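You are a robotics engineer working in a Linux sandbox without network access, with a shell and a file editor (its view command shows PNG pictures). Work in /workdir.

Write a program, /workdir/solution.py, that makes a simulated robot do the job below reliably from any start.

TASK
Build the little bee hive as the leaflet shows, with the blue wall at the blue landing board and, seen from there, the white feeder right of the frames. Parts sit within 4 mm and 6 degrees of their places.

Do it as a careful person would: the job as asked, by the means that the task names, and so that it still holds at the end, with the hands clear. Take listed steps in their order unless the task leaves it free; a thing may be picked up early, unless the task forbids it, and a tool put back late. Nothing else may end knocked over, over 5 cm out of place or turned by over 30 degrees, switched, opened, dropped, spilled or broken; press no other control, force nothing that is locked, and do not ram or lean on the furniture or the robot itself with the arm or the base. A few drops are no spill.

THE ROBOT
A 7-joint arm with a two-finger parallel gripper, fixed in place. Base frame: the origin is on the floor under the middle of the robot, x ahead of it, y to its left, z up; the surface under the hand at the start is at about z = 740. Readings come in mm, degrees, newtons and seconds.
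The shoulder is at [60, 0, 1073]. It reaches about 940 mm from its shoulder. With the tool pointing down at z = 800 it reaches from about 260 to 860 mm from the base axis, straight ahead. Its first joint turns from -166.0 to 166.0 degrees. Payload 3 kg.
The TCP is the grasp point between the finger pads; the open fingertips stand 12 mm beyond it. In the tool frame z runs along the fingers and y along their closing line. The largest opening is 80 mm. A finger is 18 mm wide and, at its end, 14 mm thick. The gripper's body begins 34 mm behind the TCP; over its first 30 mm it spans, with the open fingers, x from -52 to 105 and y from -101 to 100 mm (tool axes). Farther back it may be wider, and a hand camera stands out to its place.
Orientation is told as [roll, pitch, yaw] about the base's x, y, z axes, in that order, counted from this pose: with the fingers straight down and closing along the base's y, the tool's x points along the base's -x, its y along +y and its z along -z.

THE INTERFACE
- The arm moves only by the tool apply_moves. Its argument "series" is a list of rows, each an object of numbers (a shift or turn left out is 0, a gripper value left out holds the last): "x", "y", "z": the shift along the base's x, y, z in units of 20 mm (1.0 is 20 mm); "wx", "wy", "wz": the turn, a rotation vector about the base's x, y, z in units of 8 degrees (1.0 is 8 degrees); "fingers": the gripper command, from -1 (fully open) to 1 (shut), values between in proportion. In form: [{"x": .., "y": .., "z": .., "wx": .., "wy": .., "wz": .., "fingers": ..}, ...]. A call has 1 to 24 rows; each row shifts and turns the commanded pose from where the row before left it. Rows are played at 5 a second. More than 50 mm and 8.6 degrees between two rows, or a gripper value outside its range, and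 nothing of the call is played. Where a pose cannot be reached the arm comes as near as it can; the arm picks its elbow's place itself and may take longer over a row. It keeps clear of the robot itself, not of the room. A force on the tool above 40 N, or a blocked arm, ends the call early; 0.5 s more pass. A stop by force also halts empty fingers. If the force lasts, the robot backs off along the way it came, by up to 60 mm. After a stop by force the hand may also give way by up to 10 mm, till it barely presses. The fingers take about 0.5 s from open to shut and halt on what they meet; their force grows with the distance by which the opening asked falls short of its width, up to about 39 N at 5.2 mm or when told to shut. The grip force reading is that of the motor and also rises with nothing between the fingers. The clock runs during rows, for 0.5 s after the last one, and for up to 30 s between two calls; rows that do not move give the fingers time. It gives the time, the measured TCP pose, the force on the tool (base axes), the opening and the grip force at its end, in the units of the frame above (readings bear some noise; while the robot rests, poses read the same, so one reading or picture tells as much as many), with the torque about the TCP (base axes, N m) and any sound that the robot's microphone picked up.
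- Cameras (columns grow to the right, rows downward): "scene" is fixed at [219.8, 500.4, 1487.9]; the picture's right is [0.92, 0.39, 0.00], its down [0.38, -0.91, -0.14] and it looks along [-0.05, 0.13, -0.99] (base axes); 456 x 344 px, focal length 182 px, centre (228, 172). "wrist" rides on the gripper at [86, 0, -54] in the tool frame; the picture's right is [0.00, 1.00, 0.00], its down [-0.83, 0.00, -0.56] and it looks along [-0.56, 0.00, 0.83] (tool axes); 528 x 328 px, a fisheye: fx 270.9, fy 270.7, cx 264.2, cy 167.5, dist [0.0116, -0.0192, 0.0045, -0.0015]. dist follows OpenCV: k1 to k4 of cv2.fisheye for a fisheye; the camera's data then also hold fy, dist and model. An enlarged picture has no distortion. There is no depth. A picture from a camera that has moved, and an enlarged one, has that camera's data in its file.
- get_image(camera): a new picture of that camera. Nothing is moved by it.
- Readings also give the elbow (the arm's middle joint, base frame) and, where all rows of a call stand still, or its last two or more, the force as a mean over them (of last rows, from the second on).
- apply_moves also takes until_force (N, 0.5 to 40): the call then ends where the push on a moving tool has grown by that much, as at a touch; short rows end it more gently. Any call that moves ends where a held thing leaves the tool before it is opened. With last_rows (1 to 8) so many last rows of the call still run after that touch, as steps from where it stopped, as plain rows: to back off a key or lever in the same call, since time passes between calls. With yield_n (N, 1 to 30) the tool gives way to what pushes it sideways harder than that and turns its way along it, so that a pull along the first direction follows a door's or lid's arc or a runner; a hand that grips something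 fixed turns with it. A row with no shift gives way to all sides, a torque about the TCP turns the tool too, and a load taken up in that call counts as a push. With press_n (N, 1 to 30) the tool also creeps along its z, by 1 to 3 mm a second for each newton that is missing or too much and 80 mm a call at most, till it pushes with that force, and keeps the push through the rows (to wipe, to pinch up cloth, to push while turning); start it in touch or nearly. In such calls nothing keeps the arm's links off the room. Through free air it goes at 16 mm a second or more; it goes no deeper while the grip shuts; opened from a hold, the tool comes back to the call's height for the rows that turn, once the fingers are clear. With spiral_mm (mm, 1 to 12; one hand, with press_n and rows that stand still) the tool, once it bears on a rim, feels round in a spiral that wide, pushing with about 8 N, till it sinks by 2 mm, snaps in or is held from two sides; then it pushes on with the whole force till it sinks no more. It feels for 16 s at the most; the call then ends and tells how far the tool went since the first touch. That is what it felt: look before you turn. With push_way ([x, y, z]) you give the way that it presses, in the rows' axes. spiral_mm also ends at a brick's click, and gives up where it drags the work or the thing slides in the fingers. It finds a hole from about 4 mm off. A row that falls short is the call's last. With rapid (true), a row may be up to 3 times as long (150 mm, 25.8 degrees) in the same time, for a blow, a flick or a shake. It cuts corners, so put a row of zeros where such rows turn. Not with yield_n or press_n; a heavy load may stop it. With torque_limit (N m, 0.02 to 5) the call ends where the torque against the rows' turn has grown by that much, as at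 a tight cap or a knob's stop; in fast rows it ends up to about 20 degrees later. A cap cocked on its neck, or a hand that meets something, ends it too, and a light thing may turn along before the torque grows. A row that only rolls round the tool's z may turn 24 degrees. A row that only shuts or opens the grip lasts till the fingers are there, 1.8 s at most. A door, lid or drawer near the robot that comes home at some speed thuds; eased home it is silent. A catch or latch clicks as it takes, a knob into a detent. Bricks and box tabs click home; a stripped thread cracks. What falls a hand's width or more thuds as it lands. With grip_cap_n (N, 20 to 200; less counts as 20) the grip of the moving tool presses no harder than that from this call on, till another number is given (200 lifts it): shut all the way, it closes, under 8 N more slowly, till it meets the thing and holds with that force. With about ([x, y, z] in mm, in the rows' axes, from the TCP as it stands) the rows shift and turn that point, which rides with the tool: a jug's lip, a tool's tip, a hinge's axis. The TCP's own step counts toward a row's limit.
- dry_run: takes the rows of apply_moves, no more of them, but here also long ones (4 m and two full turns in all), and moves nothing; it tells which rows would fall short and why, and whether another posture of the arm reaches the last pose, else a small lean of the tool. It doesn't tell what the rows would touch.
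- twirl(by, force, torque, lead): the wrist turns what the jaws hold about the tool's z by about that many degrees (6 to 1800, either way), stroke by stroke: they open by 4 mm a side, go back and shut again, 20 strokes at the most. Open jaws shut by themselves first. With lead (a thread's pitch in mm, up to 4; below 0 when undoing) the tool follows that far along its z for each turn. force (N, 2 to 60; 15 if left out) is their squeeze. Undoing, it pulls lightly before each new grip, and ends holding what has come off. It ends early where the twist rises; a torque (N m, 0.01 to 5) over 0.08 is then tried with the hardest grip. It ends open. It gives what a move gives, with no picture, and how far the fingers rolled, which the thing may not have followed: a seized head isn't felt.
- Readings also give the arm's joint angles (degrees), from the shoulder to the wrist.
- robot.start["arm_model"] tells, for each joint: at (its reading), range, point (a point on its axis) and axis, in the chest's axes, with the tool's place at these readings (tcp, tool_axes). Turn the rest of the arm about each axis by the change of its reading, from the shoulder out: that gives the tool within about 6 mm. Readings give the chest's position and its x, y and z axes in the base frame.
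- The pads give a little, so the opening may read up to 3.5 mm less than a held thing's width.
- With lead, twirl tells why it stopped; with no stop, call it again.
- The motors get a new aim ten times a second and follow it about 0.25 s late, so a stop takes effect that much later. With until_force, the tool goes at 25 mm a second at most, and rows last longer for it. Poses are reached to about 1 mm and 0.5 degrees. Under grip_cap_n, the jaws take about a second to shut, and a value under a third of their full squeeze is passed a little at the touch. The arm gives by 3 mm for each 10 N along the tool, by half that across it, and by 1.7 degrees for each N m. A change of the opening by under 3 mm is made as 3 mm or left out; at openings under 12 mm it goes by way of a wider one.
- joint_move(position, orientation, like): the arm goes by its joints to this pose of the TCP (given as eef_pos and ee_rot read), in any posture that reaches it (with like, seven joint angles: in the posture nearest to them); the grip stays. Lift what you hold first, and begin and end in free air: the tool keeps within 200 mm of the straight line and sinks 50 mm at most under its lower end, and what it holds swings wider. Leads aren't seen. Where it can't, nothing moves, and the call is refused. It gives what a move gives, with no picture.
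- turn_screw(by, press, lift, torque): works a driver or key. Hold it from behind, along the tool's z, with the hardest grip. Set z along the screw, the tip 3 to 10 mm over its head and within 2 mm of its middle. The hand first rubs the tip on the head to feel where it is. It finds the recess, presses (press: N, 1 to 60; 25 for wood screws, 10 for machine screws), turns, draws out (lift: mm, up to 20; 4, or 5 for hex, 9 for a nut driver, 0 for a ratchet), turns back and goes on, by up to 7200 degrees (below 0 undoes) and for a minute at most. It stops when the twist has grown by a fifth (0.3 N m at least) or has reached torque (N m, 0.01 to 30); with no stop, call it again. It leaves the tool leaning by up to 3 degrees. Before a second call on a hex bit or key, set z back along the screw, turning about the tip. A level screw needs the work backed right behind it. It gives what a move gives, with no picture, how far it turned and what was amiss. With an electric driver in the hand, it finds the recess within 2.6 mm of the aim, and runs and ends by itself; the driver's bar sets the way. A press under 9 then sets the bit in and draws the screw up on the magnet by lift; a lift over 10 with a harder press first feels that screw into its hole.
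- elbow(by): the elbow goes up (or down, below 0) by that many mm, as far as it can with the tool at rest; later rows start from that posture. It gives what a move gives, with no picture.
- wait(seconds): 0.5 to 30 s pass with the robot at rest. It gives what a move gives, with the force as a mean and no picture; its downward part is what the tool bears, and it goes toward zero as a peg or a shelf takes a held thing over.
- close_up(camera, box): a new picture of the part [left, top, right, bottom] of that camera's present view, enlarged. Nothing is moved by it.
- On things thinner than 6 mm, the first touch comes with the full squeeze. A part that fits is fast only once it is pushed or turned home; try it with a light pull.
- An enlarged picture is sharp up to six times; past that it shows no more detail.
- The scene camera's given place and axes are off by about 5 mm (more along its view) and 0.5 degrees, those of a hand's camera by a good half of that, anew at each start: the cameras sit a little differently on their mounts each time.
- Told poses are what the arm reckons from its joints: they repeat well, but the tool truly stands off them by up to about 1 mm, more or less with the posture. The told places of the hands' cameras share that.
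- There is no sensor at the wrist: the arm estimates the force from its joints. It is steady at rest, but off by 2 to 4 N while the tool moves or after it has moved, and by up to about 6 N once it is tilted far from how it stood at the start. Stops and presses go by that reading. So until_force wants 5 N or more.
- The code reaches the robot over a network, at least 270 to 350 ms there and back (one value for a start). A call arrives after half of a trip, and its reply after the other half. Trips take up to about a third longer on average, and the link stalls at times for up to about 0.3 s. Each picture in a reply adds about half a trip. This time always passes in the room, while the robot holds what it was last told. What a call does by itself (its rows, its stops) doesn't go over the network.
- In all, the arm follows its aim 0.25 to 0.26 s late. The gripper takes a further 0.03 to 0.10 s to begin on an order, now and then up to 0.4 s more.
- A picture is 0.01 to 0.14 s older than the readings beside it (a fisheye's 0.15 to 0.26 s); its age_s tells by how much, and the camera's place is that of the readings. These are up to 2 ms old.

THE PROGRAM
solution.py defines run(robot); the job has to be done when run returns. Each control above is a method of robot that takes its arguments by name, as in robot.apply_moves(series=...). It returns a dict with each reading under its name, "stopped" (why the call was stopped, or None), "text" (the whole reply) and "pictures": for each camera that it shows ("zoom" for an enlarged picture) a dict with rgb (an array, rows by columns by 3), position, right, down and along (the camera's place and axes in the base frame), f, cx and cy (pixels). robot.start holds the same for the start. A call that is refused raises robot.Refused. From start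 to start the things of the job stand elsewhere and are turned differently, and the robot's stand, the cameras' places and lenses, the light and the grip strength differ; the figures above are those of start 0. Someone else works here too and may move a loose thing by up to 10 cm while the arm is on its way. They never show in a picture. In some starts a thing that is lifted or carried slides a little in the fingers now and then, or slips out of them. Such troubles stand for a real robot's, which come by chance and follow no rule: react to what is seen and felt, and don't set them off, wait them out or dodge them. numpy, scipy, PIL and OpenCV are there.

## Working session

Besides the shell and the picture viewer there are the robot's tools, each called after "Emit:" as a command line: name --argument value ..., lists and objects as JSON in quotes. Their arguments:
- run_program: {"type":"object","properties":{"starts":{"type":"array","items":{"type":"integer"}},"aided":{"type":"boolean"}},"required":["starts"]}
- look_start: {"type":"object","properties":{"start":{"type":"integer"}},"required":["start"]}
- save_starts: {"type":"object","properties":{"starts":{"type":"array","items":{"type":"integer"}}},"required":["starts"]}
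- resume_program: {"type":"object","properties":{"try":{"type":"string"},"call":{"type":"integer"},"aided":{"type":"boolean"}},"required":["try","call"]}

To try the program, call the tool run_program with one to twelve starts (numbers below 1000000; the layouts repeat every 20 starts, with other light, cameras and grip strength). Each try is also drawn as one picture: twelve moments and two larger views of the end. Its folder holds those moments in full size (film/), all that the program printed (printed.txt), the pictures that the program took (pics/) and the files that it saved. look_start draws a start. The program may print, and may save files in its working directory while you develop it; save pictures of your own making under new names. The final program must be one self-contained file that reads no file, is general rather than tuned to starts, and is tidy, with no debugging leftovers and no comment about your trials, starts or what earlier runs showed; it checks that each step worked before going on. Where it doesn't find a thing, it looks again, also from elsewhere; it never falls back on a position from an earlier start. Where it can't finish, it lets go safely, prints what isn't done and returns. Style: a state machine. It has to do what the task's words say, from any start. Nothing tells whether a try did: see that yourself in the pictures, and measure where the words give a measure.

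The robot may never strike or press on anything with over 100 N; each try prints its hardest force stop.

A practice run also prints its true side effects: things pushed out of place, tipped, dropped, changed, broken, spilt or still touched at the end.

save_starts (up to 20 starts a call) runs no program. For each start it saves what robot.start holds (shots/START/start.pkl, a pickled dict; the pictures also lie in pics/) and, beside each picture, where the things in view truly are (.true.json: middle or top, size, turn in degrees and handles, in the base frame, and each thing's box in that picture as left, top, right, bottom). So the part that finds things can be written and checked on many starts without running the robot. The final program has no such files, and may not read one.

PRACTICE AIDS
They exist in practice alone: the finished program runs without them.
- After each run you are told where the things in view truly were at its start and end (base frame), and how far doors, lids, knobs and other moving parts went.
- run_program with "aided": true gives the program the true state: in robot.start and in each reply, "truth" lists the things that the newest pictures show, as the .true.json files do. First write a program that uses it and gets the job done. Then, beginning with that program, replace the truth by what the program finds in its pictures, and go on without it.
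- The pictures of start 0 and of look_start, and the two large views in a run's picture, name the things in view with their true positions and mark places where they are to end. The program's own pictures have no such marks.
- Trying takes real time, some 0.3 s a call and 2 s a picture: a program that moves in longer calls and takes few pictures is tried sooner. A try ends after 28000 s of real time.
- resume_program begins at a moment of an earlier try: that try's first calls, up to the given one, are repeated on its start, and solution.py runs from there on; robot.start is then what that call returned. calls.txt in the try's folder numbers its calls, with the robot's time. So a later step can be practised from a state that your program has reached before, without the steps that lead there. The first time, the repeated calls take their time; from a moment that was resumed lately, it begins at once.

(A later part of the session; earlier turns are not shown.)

```bash
cd /workdir && cat src/c_vis.py src/f_find.py
```

```text
# ---------------------------------------------------------------- pictures and edge fitting

SHADE_AND_HUE = np.array([[1 / 3, 1 / 3, 1 / 3], [1.2, -1.2, 0.0], [0.4, 0.4, -0.8]])


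class View:
    """One enlarged picture with its camera, whose told place is corrected by its mount and by the arm's sag."""

    def __init__(self, picture, mount=np.eye(4), sag=0.0):
        self.rgb = picture["rgb"]
        self.height, self.width = self.rgb.shape[:2]
        self.told = np.eye(4)
        axes = np.array([picture["right"], picture["down"], picture["along"]], float).T
        self.told[:3, :3] = Rotation.from_matrix(axes).as_matrix()
        self.told[:3, 3] = picture["position"]
        self.f = float(picture["f"])
        self.c = np.array([picture["cx"], picture["cy"]], float) - PIXEL_CENTRE
        self.remount(mount, sag)
        self.hand = self.twin = None
        self.clear = np.ones((self.height, self.width), np.uint8)
        self.slopes, self.masks = {}, {}

    def remount(self, mount, sag):
        self.T = shifted(self.told @ mount, -sag * UP)
        self.eye = self.T[:3, 3]

    def ride(self, hand, gap):
        """Notes the hand that carried the camera, and what it covers of the picture."""
        self.hand = hand
        self.clear[max(0, int(self.c[1] + 0.78 * self.f)):] = 0
        for shape, T in fingers(hand, gap):
            for solid in shape.solids:
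                cv2.fillConvexPoly(self.clear, cv2.convexHull(self.project(apply(T, solid)).astype(np.int32)), 0)
        self.clear = cv2.erode(self.clear, None, iterations=int(self.f / 40))

    def in_hand(self, twin):
        """The picture with its camera placed in the hand's frame, and with only the edges that its twin shows too."""
        view = copy.copy(self)
        view.T = inv(self.hand) @ self.T
        view.eye, view.twin = view.T[:3, 3], twin
        return view

    def project(self, points):
        p = (points - self.eye) @ self.T[:3, :3]
        return p[..., :2] / np.maximum(p[..., 2:], 1.0) * self.f + self.c

    def pick(self, layer, uv):
        """The layer's values at these pixels, 0 at the picture's border and beyond it."""
        inside = ((uv >= 3) & (uv <= np.array([self.width, self.height]) - 4)).all(-1)
        at = (uv * inside[..., None] + 0.5).astype(int)
        return (layer[at[..., 1], at[..., 0]] > 0) & inside

    def inside(self, uv):
        return self.pick(self.clear, uv)

    def coloured(self, colour, uv):
        if colour not in self.masks:
            hsv = cv2.cvtColor(cv2.GaussianBlur(self.rgb.astype(np.float32) / 255, (0, 0), 0.8), cv2.COLOR_RGB2HSV)
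            hsv[..., 0] = (hsv[..., 0] + 30) % 360 - 30
            self.masks[colour] = cv2.inRange(hsv, colour[::2], colour[1::2]) & (self.clear * 255)
        return self.pick(self.masks[colour], uv)

    def scale(self, points):
        """Pixels per mm at these points."""
        return self.f / np.maximum((points - self.eye) @ self.T[:3, 2], 1.0)

    def unhidden(self, points, things=()):
        free = np.ones(len(points), bool)
        for shape, T in things:
            back = inv(T)
            eye, local = apply(back, self.eye), apply(back, points)
            rays = unit(local - eye)
            near = free & (np.linalg.norm(np.cross(rays, shape.centre - eye), axis=1) < shape.radius)
            if near.any():
                free[near] = ~shape.hides(eye, local[near])
        return free

    def slope(self, blur):
        """The picture's structure tensor (xx, xy, yy), in which hue counts for more than shade."""
        if blur not in self.slopes:
            picture = self.rgb.astype(np.float32) + 25
            sharp, level = (cv2.GaussianBlur(picture, (0, 0), sigma) for sigma in (blur, 2 * blur + 2))
            gx, gy = (cv2.transform(cv2.Scharr(sharp, -1, dx, 1 - dx, scale=1 / 32) / level, SHADE_AND_HUE)
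                      for dx in (1, 0))
            tensor = np.dstack([(gx * gx).sum(2), (gx * gy).sum(2), (gy * gy).sum(2)])
            self.slopes[blur] = tensor * (2 * np.pi * (blur ** 2 + 0.8))
        return self.slopes[blur]

    def contrast(self, uv, normals, blur):
        """The height of the step across edges with these normals, at pixels uv (edges x tries x 2)."""
        t = cv2.remap(self.slope(blur), uv.astype(np.float32), None, cv2.INTER_LINEAR)
        nx, ny = normals[..., 0], normals[..., 1]
        across = t[..., 0] * nx * nx + 2 * t[..., 1] * nx * ny + t[..., 2] * ny * ny
        height = np.sqrt(np.maximum(across - 1.5 * (t[..., 0] + t[..., 2] - across), 0))
        return height if self.twin is None else np.minimum(height, self.twin.contrast(uv, normals, blur))

    def edges(self, shape, T, things=(), most=500):
        """The shape's edge points that show clearly at pose T: indices, pixels and normals."""
        points = apply(T, shape.points)
        to_eye = unit(apply(inv(T), self.eye) - shape.points)
        f1, f2 = np.sum(shape.n1 * to_eye, axis=1), np.sum(shape.n2 * to_eye, axis=1)
        uv = self.project(points)
        side_on = np.abs(np.sum(shape.tangents * to_eye, axis=1)) < 0.97
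        i = np.flatnonzero((np.maximum(f1, f2) > 0.02) & (shape.sharp | (f1 * f2 < 0)) & side_on & self.inside(uv))
        i = i[::len(i) // (2 * most) + 1]
        i = i[self.unhidden(points[i], [(shape, T), *things])]
        i = i[::len(i) // most + 1]
        along = unit(self.project(points[i] + 0.1 * shape.tangents[i] @ T[:3, :3].T) - uv[i])
        return i, uv[i], along[:, ::-1] * [1, -1]

    def profile(self, uv, normals, steps):
        """The contrast across edges, at so many pixels along their normals."""
        along = normals[:, None, ::-1] * [1, -1]
        tries = uv[:, None] + steps[..., None] * normals[:, None]
        return np.mean([self.contrast(tries + k * along, normals[:, None], 0.8) for k in (-1.5, 0, 1.5)], axis=0)

    def confirm(self, shape, T, things=()):
        """The number of the shape's edge points in view, and how many of them show, in all directions, 0 to 1."""
        i, uv, normals = self.edges(shape, T, things, most=300)
        if len(i) < 8:
            return 0, 1.0
        slack = np.clip(0.7 * self.scale(apply(T, shape.points[i])), 1.2, 5)
        profile = self.profile(uv, normals, np.outer(slack, np.arange(-7, 8) / 3))
        left, mid, right = profile[:, 3:10], profile[:, 4:11], profile[:, 5:12]
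        found = np.max(mid * ((mid > left) & (mid >= right)), axis=1) > np.maximum(0.07, profile.max(1) / 4)
        shares = np.linalg.solve(normals.T @ normals + 2 * np.eye(2), normals[found].T @ normals[found])
        return len(i), found.mean() ** 0.85 * max(np.linalg.eigvals(shares).real.min(), 0) ** 0.15

    def snap(self, uv, normals, reach):
        """For each edge point, the way along its normal to the likeliest edge, and that edge's contrast."""
        steps = np.arange(-reach - 1, reach + 1.01, 0.5)
        profile = self.profile(uv, normals, steps)
        left, mid, right = profile[:, :-2], profile[:, 1:-1], profile[:, 2:]
        worth = np.where((mid > left) & (mid >= right), np.sqrt(mid), 0) * np.exp(-1.5 * (steps[1:-1] / reach) ** 2)
        best = np.arange(len(uv)), worth.argmax(1)
        around = np.clip(best[1][:, None] + np.arange(-1, 4), 0, len(steps) - 1)
        height = np.take_along_axis(profile, around, 1)
        height = np.maximum(height - height[:, [0, -1]].max(1, keepdims=True), 0) + 1e-9
        way = np.sum(height * steps[around], axis=1) / height.sum(1)
        return way, np.where(worth[best] > 0, mid[best], 0)


def leverage(normals):
    """Weights of edge points, 1 in all, by which edges of a rare direction count as much as the others."""
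    weights = np.sum(normals @ np.linalg.inv(normals.T @ normals + 2 * np.eye(2)) * normals, axis=1)
    return weights / weights.sum()


def adjust(layout, spread, reaches=(6, 4, 3, 2, 2), things=(), start=None):
    """Fits unknowns to picture edges. layout(x) lists (view, shape, pose); spread is each unknown's prior.

    Returns the unknowns, the share of the edge points that were found, and the unknowns' standard errors.
    """
    spread = np.asarray(spread, float)
    x = np.zeros(len(spread)) if start is None else np.array(start, float)
    share, errors = 0.0, spread
    for reach in reaches:
        seen, ways, contrasts = [], [], []
        for view, shape, T in layout(x):
            i, uv, normals = view.edges(shape, T, things)
            seen.append((i, uv, normals))
            if len(i):
                way, contrast = view.snap(uv, normals, reach)
                ways.append(way)
                contrasts.append(contrast)
        if sum(map(len, ways)) < 8:
            return x, 0.0, spread
        way, contrast = np.concatenate(ways), np.concatenate(contrasts)

        def moved(y):
            return np.concatenate([np.sum((view.project(apply(T, shape.points[i])) - uv) * normals, axis=1)
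                                   for (view, shape, T), (i, uv, normals) in zip(layout(y), seen)])

        J = np.stack([moved(x + 0.01 * e) / 0.01 for e in np.eye(len(x))], axis=1)
        trust = np.clip((contrast - 0.04) / 0.2, 0, 1)
        step = np.zeros(len(x))
        for tolerance in (reach / 2, reach / 3, reach / 4, reach / 4):
            weight = trust / (1 + ((way - J @ step) / tolerance) ** 2) ** 2
            normal = J.T @ (J * weight[:, None]) + np.diag(spread ** -2.0)
            step = np.linalg.solve(normal, J.T @ (weight * way) - x / spread ** 2)
        x = x + step
        share = leverage(np.vstack([normals for _, _, normals in seen])) @ (
            (np.abs(way - J @ step) < 1.5) & (contrast > 0.07))
        errors = np.sqrt(np.diag(np.linalg.inv(normal)))
    layout(x)
    return x, share, errors


def sweep(views, shape, poses, shifts, step, things=(), keep=1):
    """Tries the shape at each of the poses under each of the shifts, which lie step apart. Returns the best."""
    found = []
    for T in poses:
        score = np.zeros(len(shifts))
        for view in views:
            i, _, normals = view.edges(shape, T, things, most=160)
            if len(i) >= 8:
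                points = apply(T, shape.points[i])
                blur = float(np.clip(round(0.5 * step * np.median(view.scale(points))), 1, 6))
                uv = view.project(points[:, None] + shifts)
                score += leverage(normals) @ np.sqrt(np.minimum(view.contrast(uv, normals[:, None], blur), 0.4))
        found += [(score[k], shifted(T, shifts[k])) for k in np.argsort(-score)[:30]]
    best = []
    for _, T in sorted(found, key=lambda f: -f[0]):
        if len(best) < keep and all(separation(shape, T, U) > 3 * step for U in best):
            best.append(T)
    return best


def support(views, shape, T, things=()):
    """How well the pictures together show the shape's edges at pose T, 0 to 1."""
    counts, shares = np.array([view.confirm(shape, T, things) for view in views]).T
    weights = np.minimum(counts, 100)
    return np.prod((shares + 0.01) ** (weights / max(weights.sum(), 1))) * weights.sum() / (weights.sum() + 5)


def separation(shape, A, B):
    """How far the shape's corners move from pose A to pose B, at the most."""
    return np.linalg.norm(apply(A, shape.corners) - apply(B, shape.corners), axis=1).max()


# ---------------------------------------------------------------- finding the parts

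# Ranges of hue, saturation and brightness.
CEDAR = (10, 38, 0.28, 0.9, 0.25, 1.0)
BLUE = (198, 250, 0.14, 1.0, 0.15, 1.0)
DARK = (0, 38, 0.2, 0.9, 0.05, 0.66)
PINE = (30, 68, 0.06, 0.58, 0.5, 1.0)
COMB = (24, 52, 0.5, 1.0, 0.12, 1.0)
WHITE = (-30, 330, 0.0, 0.27, 0.55, 1.0)
YELLOW = (39, 66, 0.33, 1.0, 0.4, 1.0)
RED = (-18, 14, 0.27, 1.0, 0.25, 1.0)
GREEN = (78, 140, 0.22, 1.0, 0.15, 1.0)


class Kind:
    """A kind of thing: its shape, its period about z, the heights it stands at and the step of a search for it.

    Spots are points that show their colour from above when it stands, those of its body do so however it lies.
    Twists are turns about z after which it looks much the same.
    """

    def __init__(self, name, shape, period, levels, step, spots, body=None, twists=(0,)):
        self.name, self.shape, self.period, self.step, self.twists = name, shape, period, step, twists
        self.spots, self.body = spots, body or spots
        self.rests = [pose(z=TABLE + level) for level in levels]

    def outline(self, T):
        """The indices of the edge points that border on upward faces at pose T: lengthwise ones, and the others."""
        shape, up = self.shape, T[2, :3]
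        i = np.flatnonzero(shape.sharp & (np.maximum(shape.n1 @ up, shape.n2 @ up) > 0.45))
        i = i[~shape.hides(5000 * up, shape.points[i])]
        along = np.abs(shape.tangents[i])
        lengthwise = along[:, along.sum(0).argmax()] > 0.7
        return i[lengthwise], i[~lengthwise]

    def colours(self, view, T, shifts):
        """For pose T under each of the shifts, how many spots are in view and how many show their colour."""
        seen, right = np.zeros((2, len(shifts)))
        for colour, points in self.spots:
            uv = view.project(apply(T, points)[:, None] + shifts)
            seen += view.inside(uv).mean(0) / len(self.spots)
            right += view.coloured(colour, uv).mean(0) / len(self.spots)
        return seen, right


TEETH = lattice((-18, -86, -54, 18, 54, 86), [0], [103])
LONG_WALL = lattice((0, -84, 84, -42, 42), [0], (52, 20, 84))
FLOOR_KIND = Kind("floor board", FLOOR, 360, [0], 7.0,
                  [(CEDAR, lattice((108, -108, -55, 0, 55), (0, -35, 45, 60), [BOARD])),
                   (BLUE, lattice((0, -35, 35, -66, 66), [-86], [BOARD]))])
POST_KIND = Kind("post", POST, 360, [BOARD], 1.6, [(DARK, lattice((2, 9), (2, 9), [104]))],
                 [(DARK, np.vstack([[2, 2, 52], lattice((-6, 6), (-6, 6), (97, 8, 70, 35))]))], (0, 90, 180, 270))
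END_KIND = Kind("end wall", END_WALL, 180, [6], 2.5, [(CEDAR, lattice((0, -28, 28, -55, 55), [0], [104]))],
                [(CEDAR, lattice((0, -50, 50), [0], (52, 10, 95)))])
BACK_KIND = Kind("notched wall", BACK_WALL, 180, [6], 2.5, [(CEDAR, TEETH)], [(CEDAR, LONG_WALL)])
BLUE_KIND = Kind("blue wall", BLUE_WALL, 180, [6], 2.5, [(BLUE, TEETH)], [(BLUE, LONG_WALL)])
BLOCK_KIND = Kind("entrance block", BLOCK, 360, [0], 2.0, [(YELLOW, lattice((0, -23, 23), [-6], [22]))],
                  [(YELLOW, np.vstack([lattice((0, -22, 22), [-6], (13, 19)), lattice((-15, 15), (-6, 5), [5])]))])
FRAME_KIND = Kind("frame", FRAME, 180, [101.4], 3.0, [(PINE, lattice((0, -35, 35, -70, 70), (-4, 4), [0]))],
                  [(PINE, lattice((0, -35, 35, -68, 68), [0], [-5])), (COMB, lattice((0, -32, 32), [0], (-30, -66)))])
FEEDER_KIND = Kind("feeder", FEEDER, 180, [101.4, 87.5], 3.0, [(WHITE, lattice((-62, -71, 62, 71), (-4, 4), [0]))],
                   [(WHITE, np.vstack([lattice((-62, -69, 62, 69), [0], [-5]),
                                       lattice((-42, 0, 42), [0], (-45, -75))]))])
CROWN_KIND = Kind("crown board", CROWN, 180, [0], 6.0,
                  [(PINE, lattice((102, -102, -50, 50), (25, -25, -68, 68), [6.7]))])
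PLUG_KIND = Kind("plug", PLUG, 0, [0], 2.0, [(RED, np.vstack([[0, 0, PLUG_TOP], ring(10, PLUG_TOP, 6)]))],
                 [(RED, np.vstack([[0, 0, 24], ring(10, 24, 6)]))])
ROOF_KIND = Kind("roof", ROOF, 180, [0], 7.0, [(GREEN, lattice((0, -60, 60, -118, 118), (-88, 88), [39])),
                                               (GREEN, lattice((0, -60, 60, -118, 118), [0], [RIDGE]))])
KIT = {ROOF_KIND: 1, CROWN_KIND: 1, BLUE_KIND: 1, BACK_KIND: 1, END_KIND: 2, FEEDER_KIND: 1, FRAME_KIND: 4,
       POST_KIND: 4, BLOCK_KIND: 1, PLUG_KIND: 1}


def candidates(view, kind, rest, centre, span, keep):
    """Poses of a thing resting within span of the centre, as its colours and its outline suggest them."""
    colour, points = kind.spots[0]
    anchor = apply(rest, points[0])
    ticks = np.arange(-span, span + kind.step, kind.step)
    places = lattice(centre[0] + ticks, centre[1] + ticks, [0])
    uv = view.project(places + anchor[2] * UP)
    scale = view.f / (view.eye[2] - anchor[2])
    blur = float(np.clip(round(kind.step * scale * 0.5), 1, 6))
    border = np.ones((int(24 * scale),) * 2, np.uint8)
    edged = cv2.dilate((view.slope(1.0)[..., ::2].sum(2) > 0.015).astype(np.uint8), border)
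    places = places[view.coloured(colour, uv) & view.pick(edged, uv)]
    rest = shifted(rest, -anchor * [1, 1, 0])
    i = np.concatenate([part[np.linspace(0, len(part) - 1, n).astype(int)]
                        for part, n in zip(kind.outline(rest), (45, 25))])
    reach = np.linalg.norm(apply(rest, kind.shape.corners)[:, :2], axis=1).max()
    count = int(np.radians(kind.period) * reach / kind.step / 2.2 / 4 + 1) * 4
    found = []
    for yaw in np.arange(count if kind.period else 1) * kind.period / count:
        T = pose(yaw=yaw) @ rest
        seen, right = kind.colours(view, T, places)
        shifts = places[(seen > 0.5) & (right > 0.84 * seen)][:30000]
        for chosen, most in ((i[::7], 400), (i, 12 * keep)):
            if len(shifts):
                edge = apply(T, kind.shape.points[chosen]) + shifts[:, None]
                uv = view.project(edge)
                along = unit(view.project(edge + kind.shape.tangents[chosen] @ T[:3, :3].T) - uv)
                contrast = view.contrast(uv, along[..., ::-1] * [1, -1], blur)
                visible = view.inside(uv)
                score = np.sum(np.sqrt(np.minimum(contrast, 0.3)) * visible, 1) / (visible.sum(1) + len(chosen) / 10)
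                order = np.argsort(-score)[:most]
                shifts, score = shifts[order], score[order]
        found += [(score[k], shifted(T, shift)) for k, shift in enumerate(shifts)]
    best = []
    for _, T in sorted(found, key=lambda f: -f[0])[:400 * keep]:
        if len(best) < keep and not any(alike(kind, T, U, 3 * kind.step + 4) for U in best):
            best.append(T)
    return best


def alike(kind, A, B, within):
    """Whether two poses of a kind are the same but for its symmetry."""
    D = inv(A) @ B
    turn = wrap(yaw_of(D), kind.period) if kind.period else 0.0
    return (np.linalg.norm(apply(D, kind.shape.centre) - kind.shape.centre) < within and tilt_of(D) < 30
            and np.radians(abs(turn)) * kind.shape.radius < 2 * within)


def slid(T, x):
    """Pose T, shifted over the table by x[0], x[1] and turned about its own origin by x[2]."""
    return pose(*(T[:3, 3] + [x[0], x[1], 0]), x[2]) @ pose(*-T[:3, 3]) @ T


def nudged(shape, T, x):
    """Pose T, shifted by x[:3] and turned by x[3:] about the shape's middle, in base axes."""
    centre = apply(T, shape.centre)
    return pose(*(centre + x[:3]), *x[3:]) @ pose(*-centre) @ T


def refine(views, kind, T, things=(), reaches=(6, 4, 3, 2), lift=0.01, tilt=0.01):
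    """Pose T fitted to the pictures. It slides over the table, and may rise and tilt by about so much."""
    spread = [5, 5, lift, 5 if kind.period else tilt, tilt, tilt]
    x = adjust(lambda x: [(view, kind.shape, nudged(kind.shape, T, x)) for view in views], spread, reaches, things)[0]
    return nudged(kind.shape, T, x)


def belief(views, kind, T, things=()):
    """How well the pictures confirm a thing at pose T by its edges and its colours, 0 to 1."""
    def colours(groups):
        seen, right = np.zeros((2, len(groups)))
        for view, (k, (colour, points)) in itertools.product(views, enumerate(groups)):
            points = apply(T, points)
            uv = view.project(points[view.unhidden(points, things)])
            seen[k] += view.inside(uv).sum()
            right[k] += view.coloured(colour, uv).sum()
        return np.mean((right + 0.5) / (seen + 1))

    return support(views, kind.shape, T, things) * max(colours(kind.spots), colours(kind.body))


def overlaps(shape, T, things):
    core = apply(T, [solid.mean(0) for solid in shape.solids])
    return (clearance([(shape, T)], things, 1.0) < -2.5
            or any(other.gap_to(apply(inv(U), core), 1.0) < -1 for other, U in things))


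def locate(views, kind, centre, span, things=(), count=1):
    """Up to count things of a kind within span of the centre, as (belief, pose), the likeliest first."""
    tried, rated = [], []
    for view, rest in itertools.product(views, kind.rests):
        for T in candidates(view, kind, rest, centre, span, count + 2):
            if not any(alike(kind, T, U, 2 * kind.step) for U in tried) and not overlaps(kind.shape, T, things):
                U = refine(views, kind, refine([view], kind, T, things, (6, 3)), things, (4, 3, 2))
                tried += [T, U]
                rated.append((belief(views, kind, U, things), U))
    found = []
    for rating, T in sorted(rated, key=lambda r: -r[0]):
        if len(found) < count and not overlaps(kind.shape, T, [*things, *((kind.shape, U) for _, U in found)]):
            found.append((rating, T))
    return found


def calibrate(views, floor):
    """From pictures of the floor board: the camera's true place on its mount, the arm's sag, the board's pose."""
    def layout(x):
        for view in views:
            view.remount(pose(*x[3:9]), x[9])
        return [(view, FLOOR, slid(floor, x)) for view in views]

    x = adjust(layout, [8, 8, 2, 4, 4, 8, 0.5, 0.5, 0.5, 0.6], (14, 10, 7, 5, 3, 2, 2))[0]
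    return pose(*x[3:9]), x[9], slid(floor, x)


def fit_in_hand(view, shape, held, down, search=True):
    """A held thing's pose in the hand's frame, and the share of its edges that were found.

    It may have slid from the pose `held` along down, and swung between the pads. In the search for
    that, the less likely a pose is, the better it has to fit.
    """
    def fit(T):
        x, share, _ = adjust(lambda x: [(view, shape, pose(*x) @ T)], [2, 0.7, 2, 0.3, 1.0, 0.3], (6, 4, 3, 2, 2))
        return pose(*x) @ T, share

    def best_of(slides, turns, across, keep):
        poses = [shifted(pose(pitch=turn * min(60 / shape.radius, 2)) @ held, slide * down)
                 for slide in slides for turn in turns]
        shifts = lattice(np.arange(-2, 2.1, 0.8), np.arange(-across, across + 0.1, 0.8), np.arange(-1.6, 1.7, 0.8))
        starts = sweep([view], shape, poses, shifts @ [down, np.cross(down, [0, 1, 0]), [0, 1, 0]], 0.6, keep=keep)
        return max(map(fit, starts), key=lambda f: f[1], default=(held, 0))

    down = unit(down * [1, 0, 1])
    best, share = max(fit(held), best_of([0], [0], 1.6, 3), key=lambda f: f[1])
    depths = np.arange(0, 25, 4.8)
    for slides, turns, across, margin in ((depths, [0], 1.6, 0.04), (depths, range(-10, 11), 6.4, 0.15)):
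        if search and share + margin < 0.95:
            T, found = best_of(slides, turns, across, 6)
            if found > share + margin:
                best, share = T, found
    return best, share


# ---------------------------------------------------------------- finding a part however it lies

class Cloud:
    """For each cell of a box over the table, how likely the pictures make it that a colour is there."""
    CELL = 5.0

    def __init__(self, views, colour, centre, span, things):
        self.corner = np.r_[centre[:2] - span, TABLE - self.CELL / 2]
        self.size = (np.array([2 * span, 2 * span, 260]) / self.CELL).astype(int)
        places = self.corner + self.CELL * np.indices(self.size).reshape(3, -1).T
        shown = np.array([view.coloured(colour, view.project(places)) for view in views])
        cells = np.flatnonzero((shown.sum(0) >= 2) & (places[:, 2] > TABLE))
        for shape, T in things:
            cells = cells[shape.distance(apply(inv(T), places[cells])) > 0]
        points = places[cells]
        seen = np.array([view.inside(view.project(points)) & view.unhidden(points, things) for view in views])
        votes = np.sum(seen & shown[:, cells], axis=0)
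        self.likely = np.zeros(len(places))
        self.likely[cells] = ((votes + 0.5) / (seen.sum(0) + 1)) ** 2
        self.places = places[self.likely > 0.55]

    def at(self, points):
        cell = np.clip(((points - self.corner) / self.CELL + 0.5).astype(int), 0, self.size - 1)
        return self.likely[np.ravel_multi_index(np.moveaxis(cell, -1, 0), self.size)]


def edge_scores(views, shape, i, R, t, blur):
    """The mean contrast along the shape's edge points i, for each of many poses (R, t)."""
    total, count = np.zeros((2, len(R)))
    points, tangents = (np.einsum("nij,mj->nmi", R, v[i]) for v in (shape.points, shape.tangents))
    points += t[:, None]
    for view in views:
        eye = np.einsum("nji,nj->ni", R, view.eye - t)
        facing = [eye @ n[i].T > np.sum(n[i] * shape.points[i], axis=1) for n in (shape.n1, shape.n2)]
        uv = view.project(points)
        along = unit(view.project(points + tangents) - uv)
        contrast = view.contrast(uv, along[..., ::-1] * [1, -1], round(blur * view.scale(t.mean(0)) + 0.5))
        visible = (facing[0] | facing[1]) & view.inside(uv)
        total += np.sum(np.sqrt(np.minimum(contrast, 0.3)) * visible, axis=1)
        count += visible.sum(1)
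    return total / (count + len(i) / 4)


def hunt(views, kind, centre, span, things):
    """The likeliest pose of a thing that lies anyhow within span of the centre, as (belief, pose).

    Random poses are sifted by colour, then climb by their edges, and the best are fitted.
    """
    shape, random = kind.shape, np.random.default_rng(0)
    clouds = [(Cloud(views, colour, centre, span, things), points) for colour, points in kind.body]
    anchors, anchor = clouds[0][0].places, kind.body[0][1][0]
    if not len(anchors):
        return 0.0, None

    def colours(R, t):
        return np.mean([cloud.at(np.einsum("nij,mj->nmi", R, points) + t[:, None]).mean(1)
                        for cloud, points in clouds], axis=0)

    def scores(R, t, blur):
        sunk = np.maximum(TABLE - 3 - (R[:, 2] @ shape.corners.T).min(1) - t[:, 2], 0)
        return edge_scores(views, shape, edge, R, t, blur) * np.sqrt(colours(R, t)) * np.exp(-sunk / 20)

    def best(values, count, R, t):
        order = np.argsort(-values)[:count]
        return R[order], t[order]

    sharp = np.flatnonzero(shape.sharp)
    edge = random.choice(sharp[shape.outermost(shape.points[sharp])], 48, replace=False)
    square = Rotation.create_group("O").as_matrix()
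    found = []
    for batch in range(24):
        R = (spin(UP, random.uniform(0, 90, 60000)) @ random.choice(square, 60000) if batch % 3 == 0
             else Rotation.random(60000, random).as_matrix())
        t = random.choice(anchors, len(R)) - R @ anchor
        R, t = best(colours(R, t), 2500, R, t)
        found.append(best(scores(R, t, 4.0), 14, R, t))
    R, t = map(np.concatenate, zip(*found))
    for size in (5.0, 4.0, 3.0, 3.0, 2.0, 2.0, 1.3, 1.0):
        jitter = random.normal(0, size, (len(R), 40, 6)) * random.random((len(R), 40, 1))
        jitter[:, 0] = 0
        turns = Rotation.from_rotvec(jitter[..., 3:].reshape(-1, 3) * 1.5 / shape.radius).as_matrix()
        middles = (t + R @ shape.centre)[:, None] + jitter[..., :3]
        R = turns @ np.repeat(R, 40, axis=0)
        t = middles.reshape(-1, 3) - R @ shape.centre
        values = scores(R, t, 0.7 * size).reshape(-1, 40)
        chosen = values.argmax(1) + 40 * np.arange(len(values))
        R, t = best(values.max(1), int(0.85 * len(values)), R[chosen], t[chosen])

    def fit(T):
        T = refine(views, kind, T, things, (6, 4, 3, 2), 5, 5)
        return belief(views, kind, T, things) * (not overlaps(shape, T, things)), T

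    poses = []
    for T in (np.vstack([np.c_[r, p], [0, 0, 0, 1]]) for r, p in zip(R, t)):
        if len(poses) < 10 and all(separation(shape, T, U) > 12 for U in poses):
            poses.append(T)
    fits = sorted(map(fit, poses), key=lambda f: -f[0])
    return max(fits + [fit(T @ flip) for _, T in fits[:2] for flip in flips(kind)], key=lambda f: f[0])


def flips(kind):
    """The turns of a kind that leave its bulk about where it is."""
    points = np.vstack([points for _, points in kind.body])
    middle, extent = (points.min(0) + points.max(0)) / 2, np.ptp(kind.shape.corners, axis=0)
    turns = [R for R in Rotation.create_group("O").as_matrix() if np.abs(np.abs(R @ extent) - extent).max() < 15]
    return [np.vstack([np.c_[R, middle - R @ middle], [0, 0, 0, 1]]) for R in turns]
```

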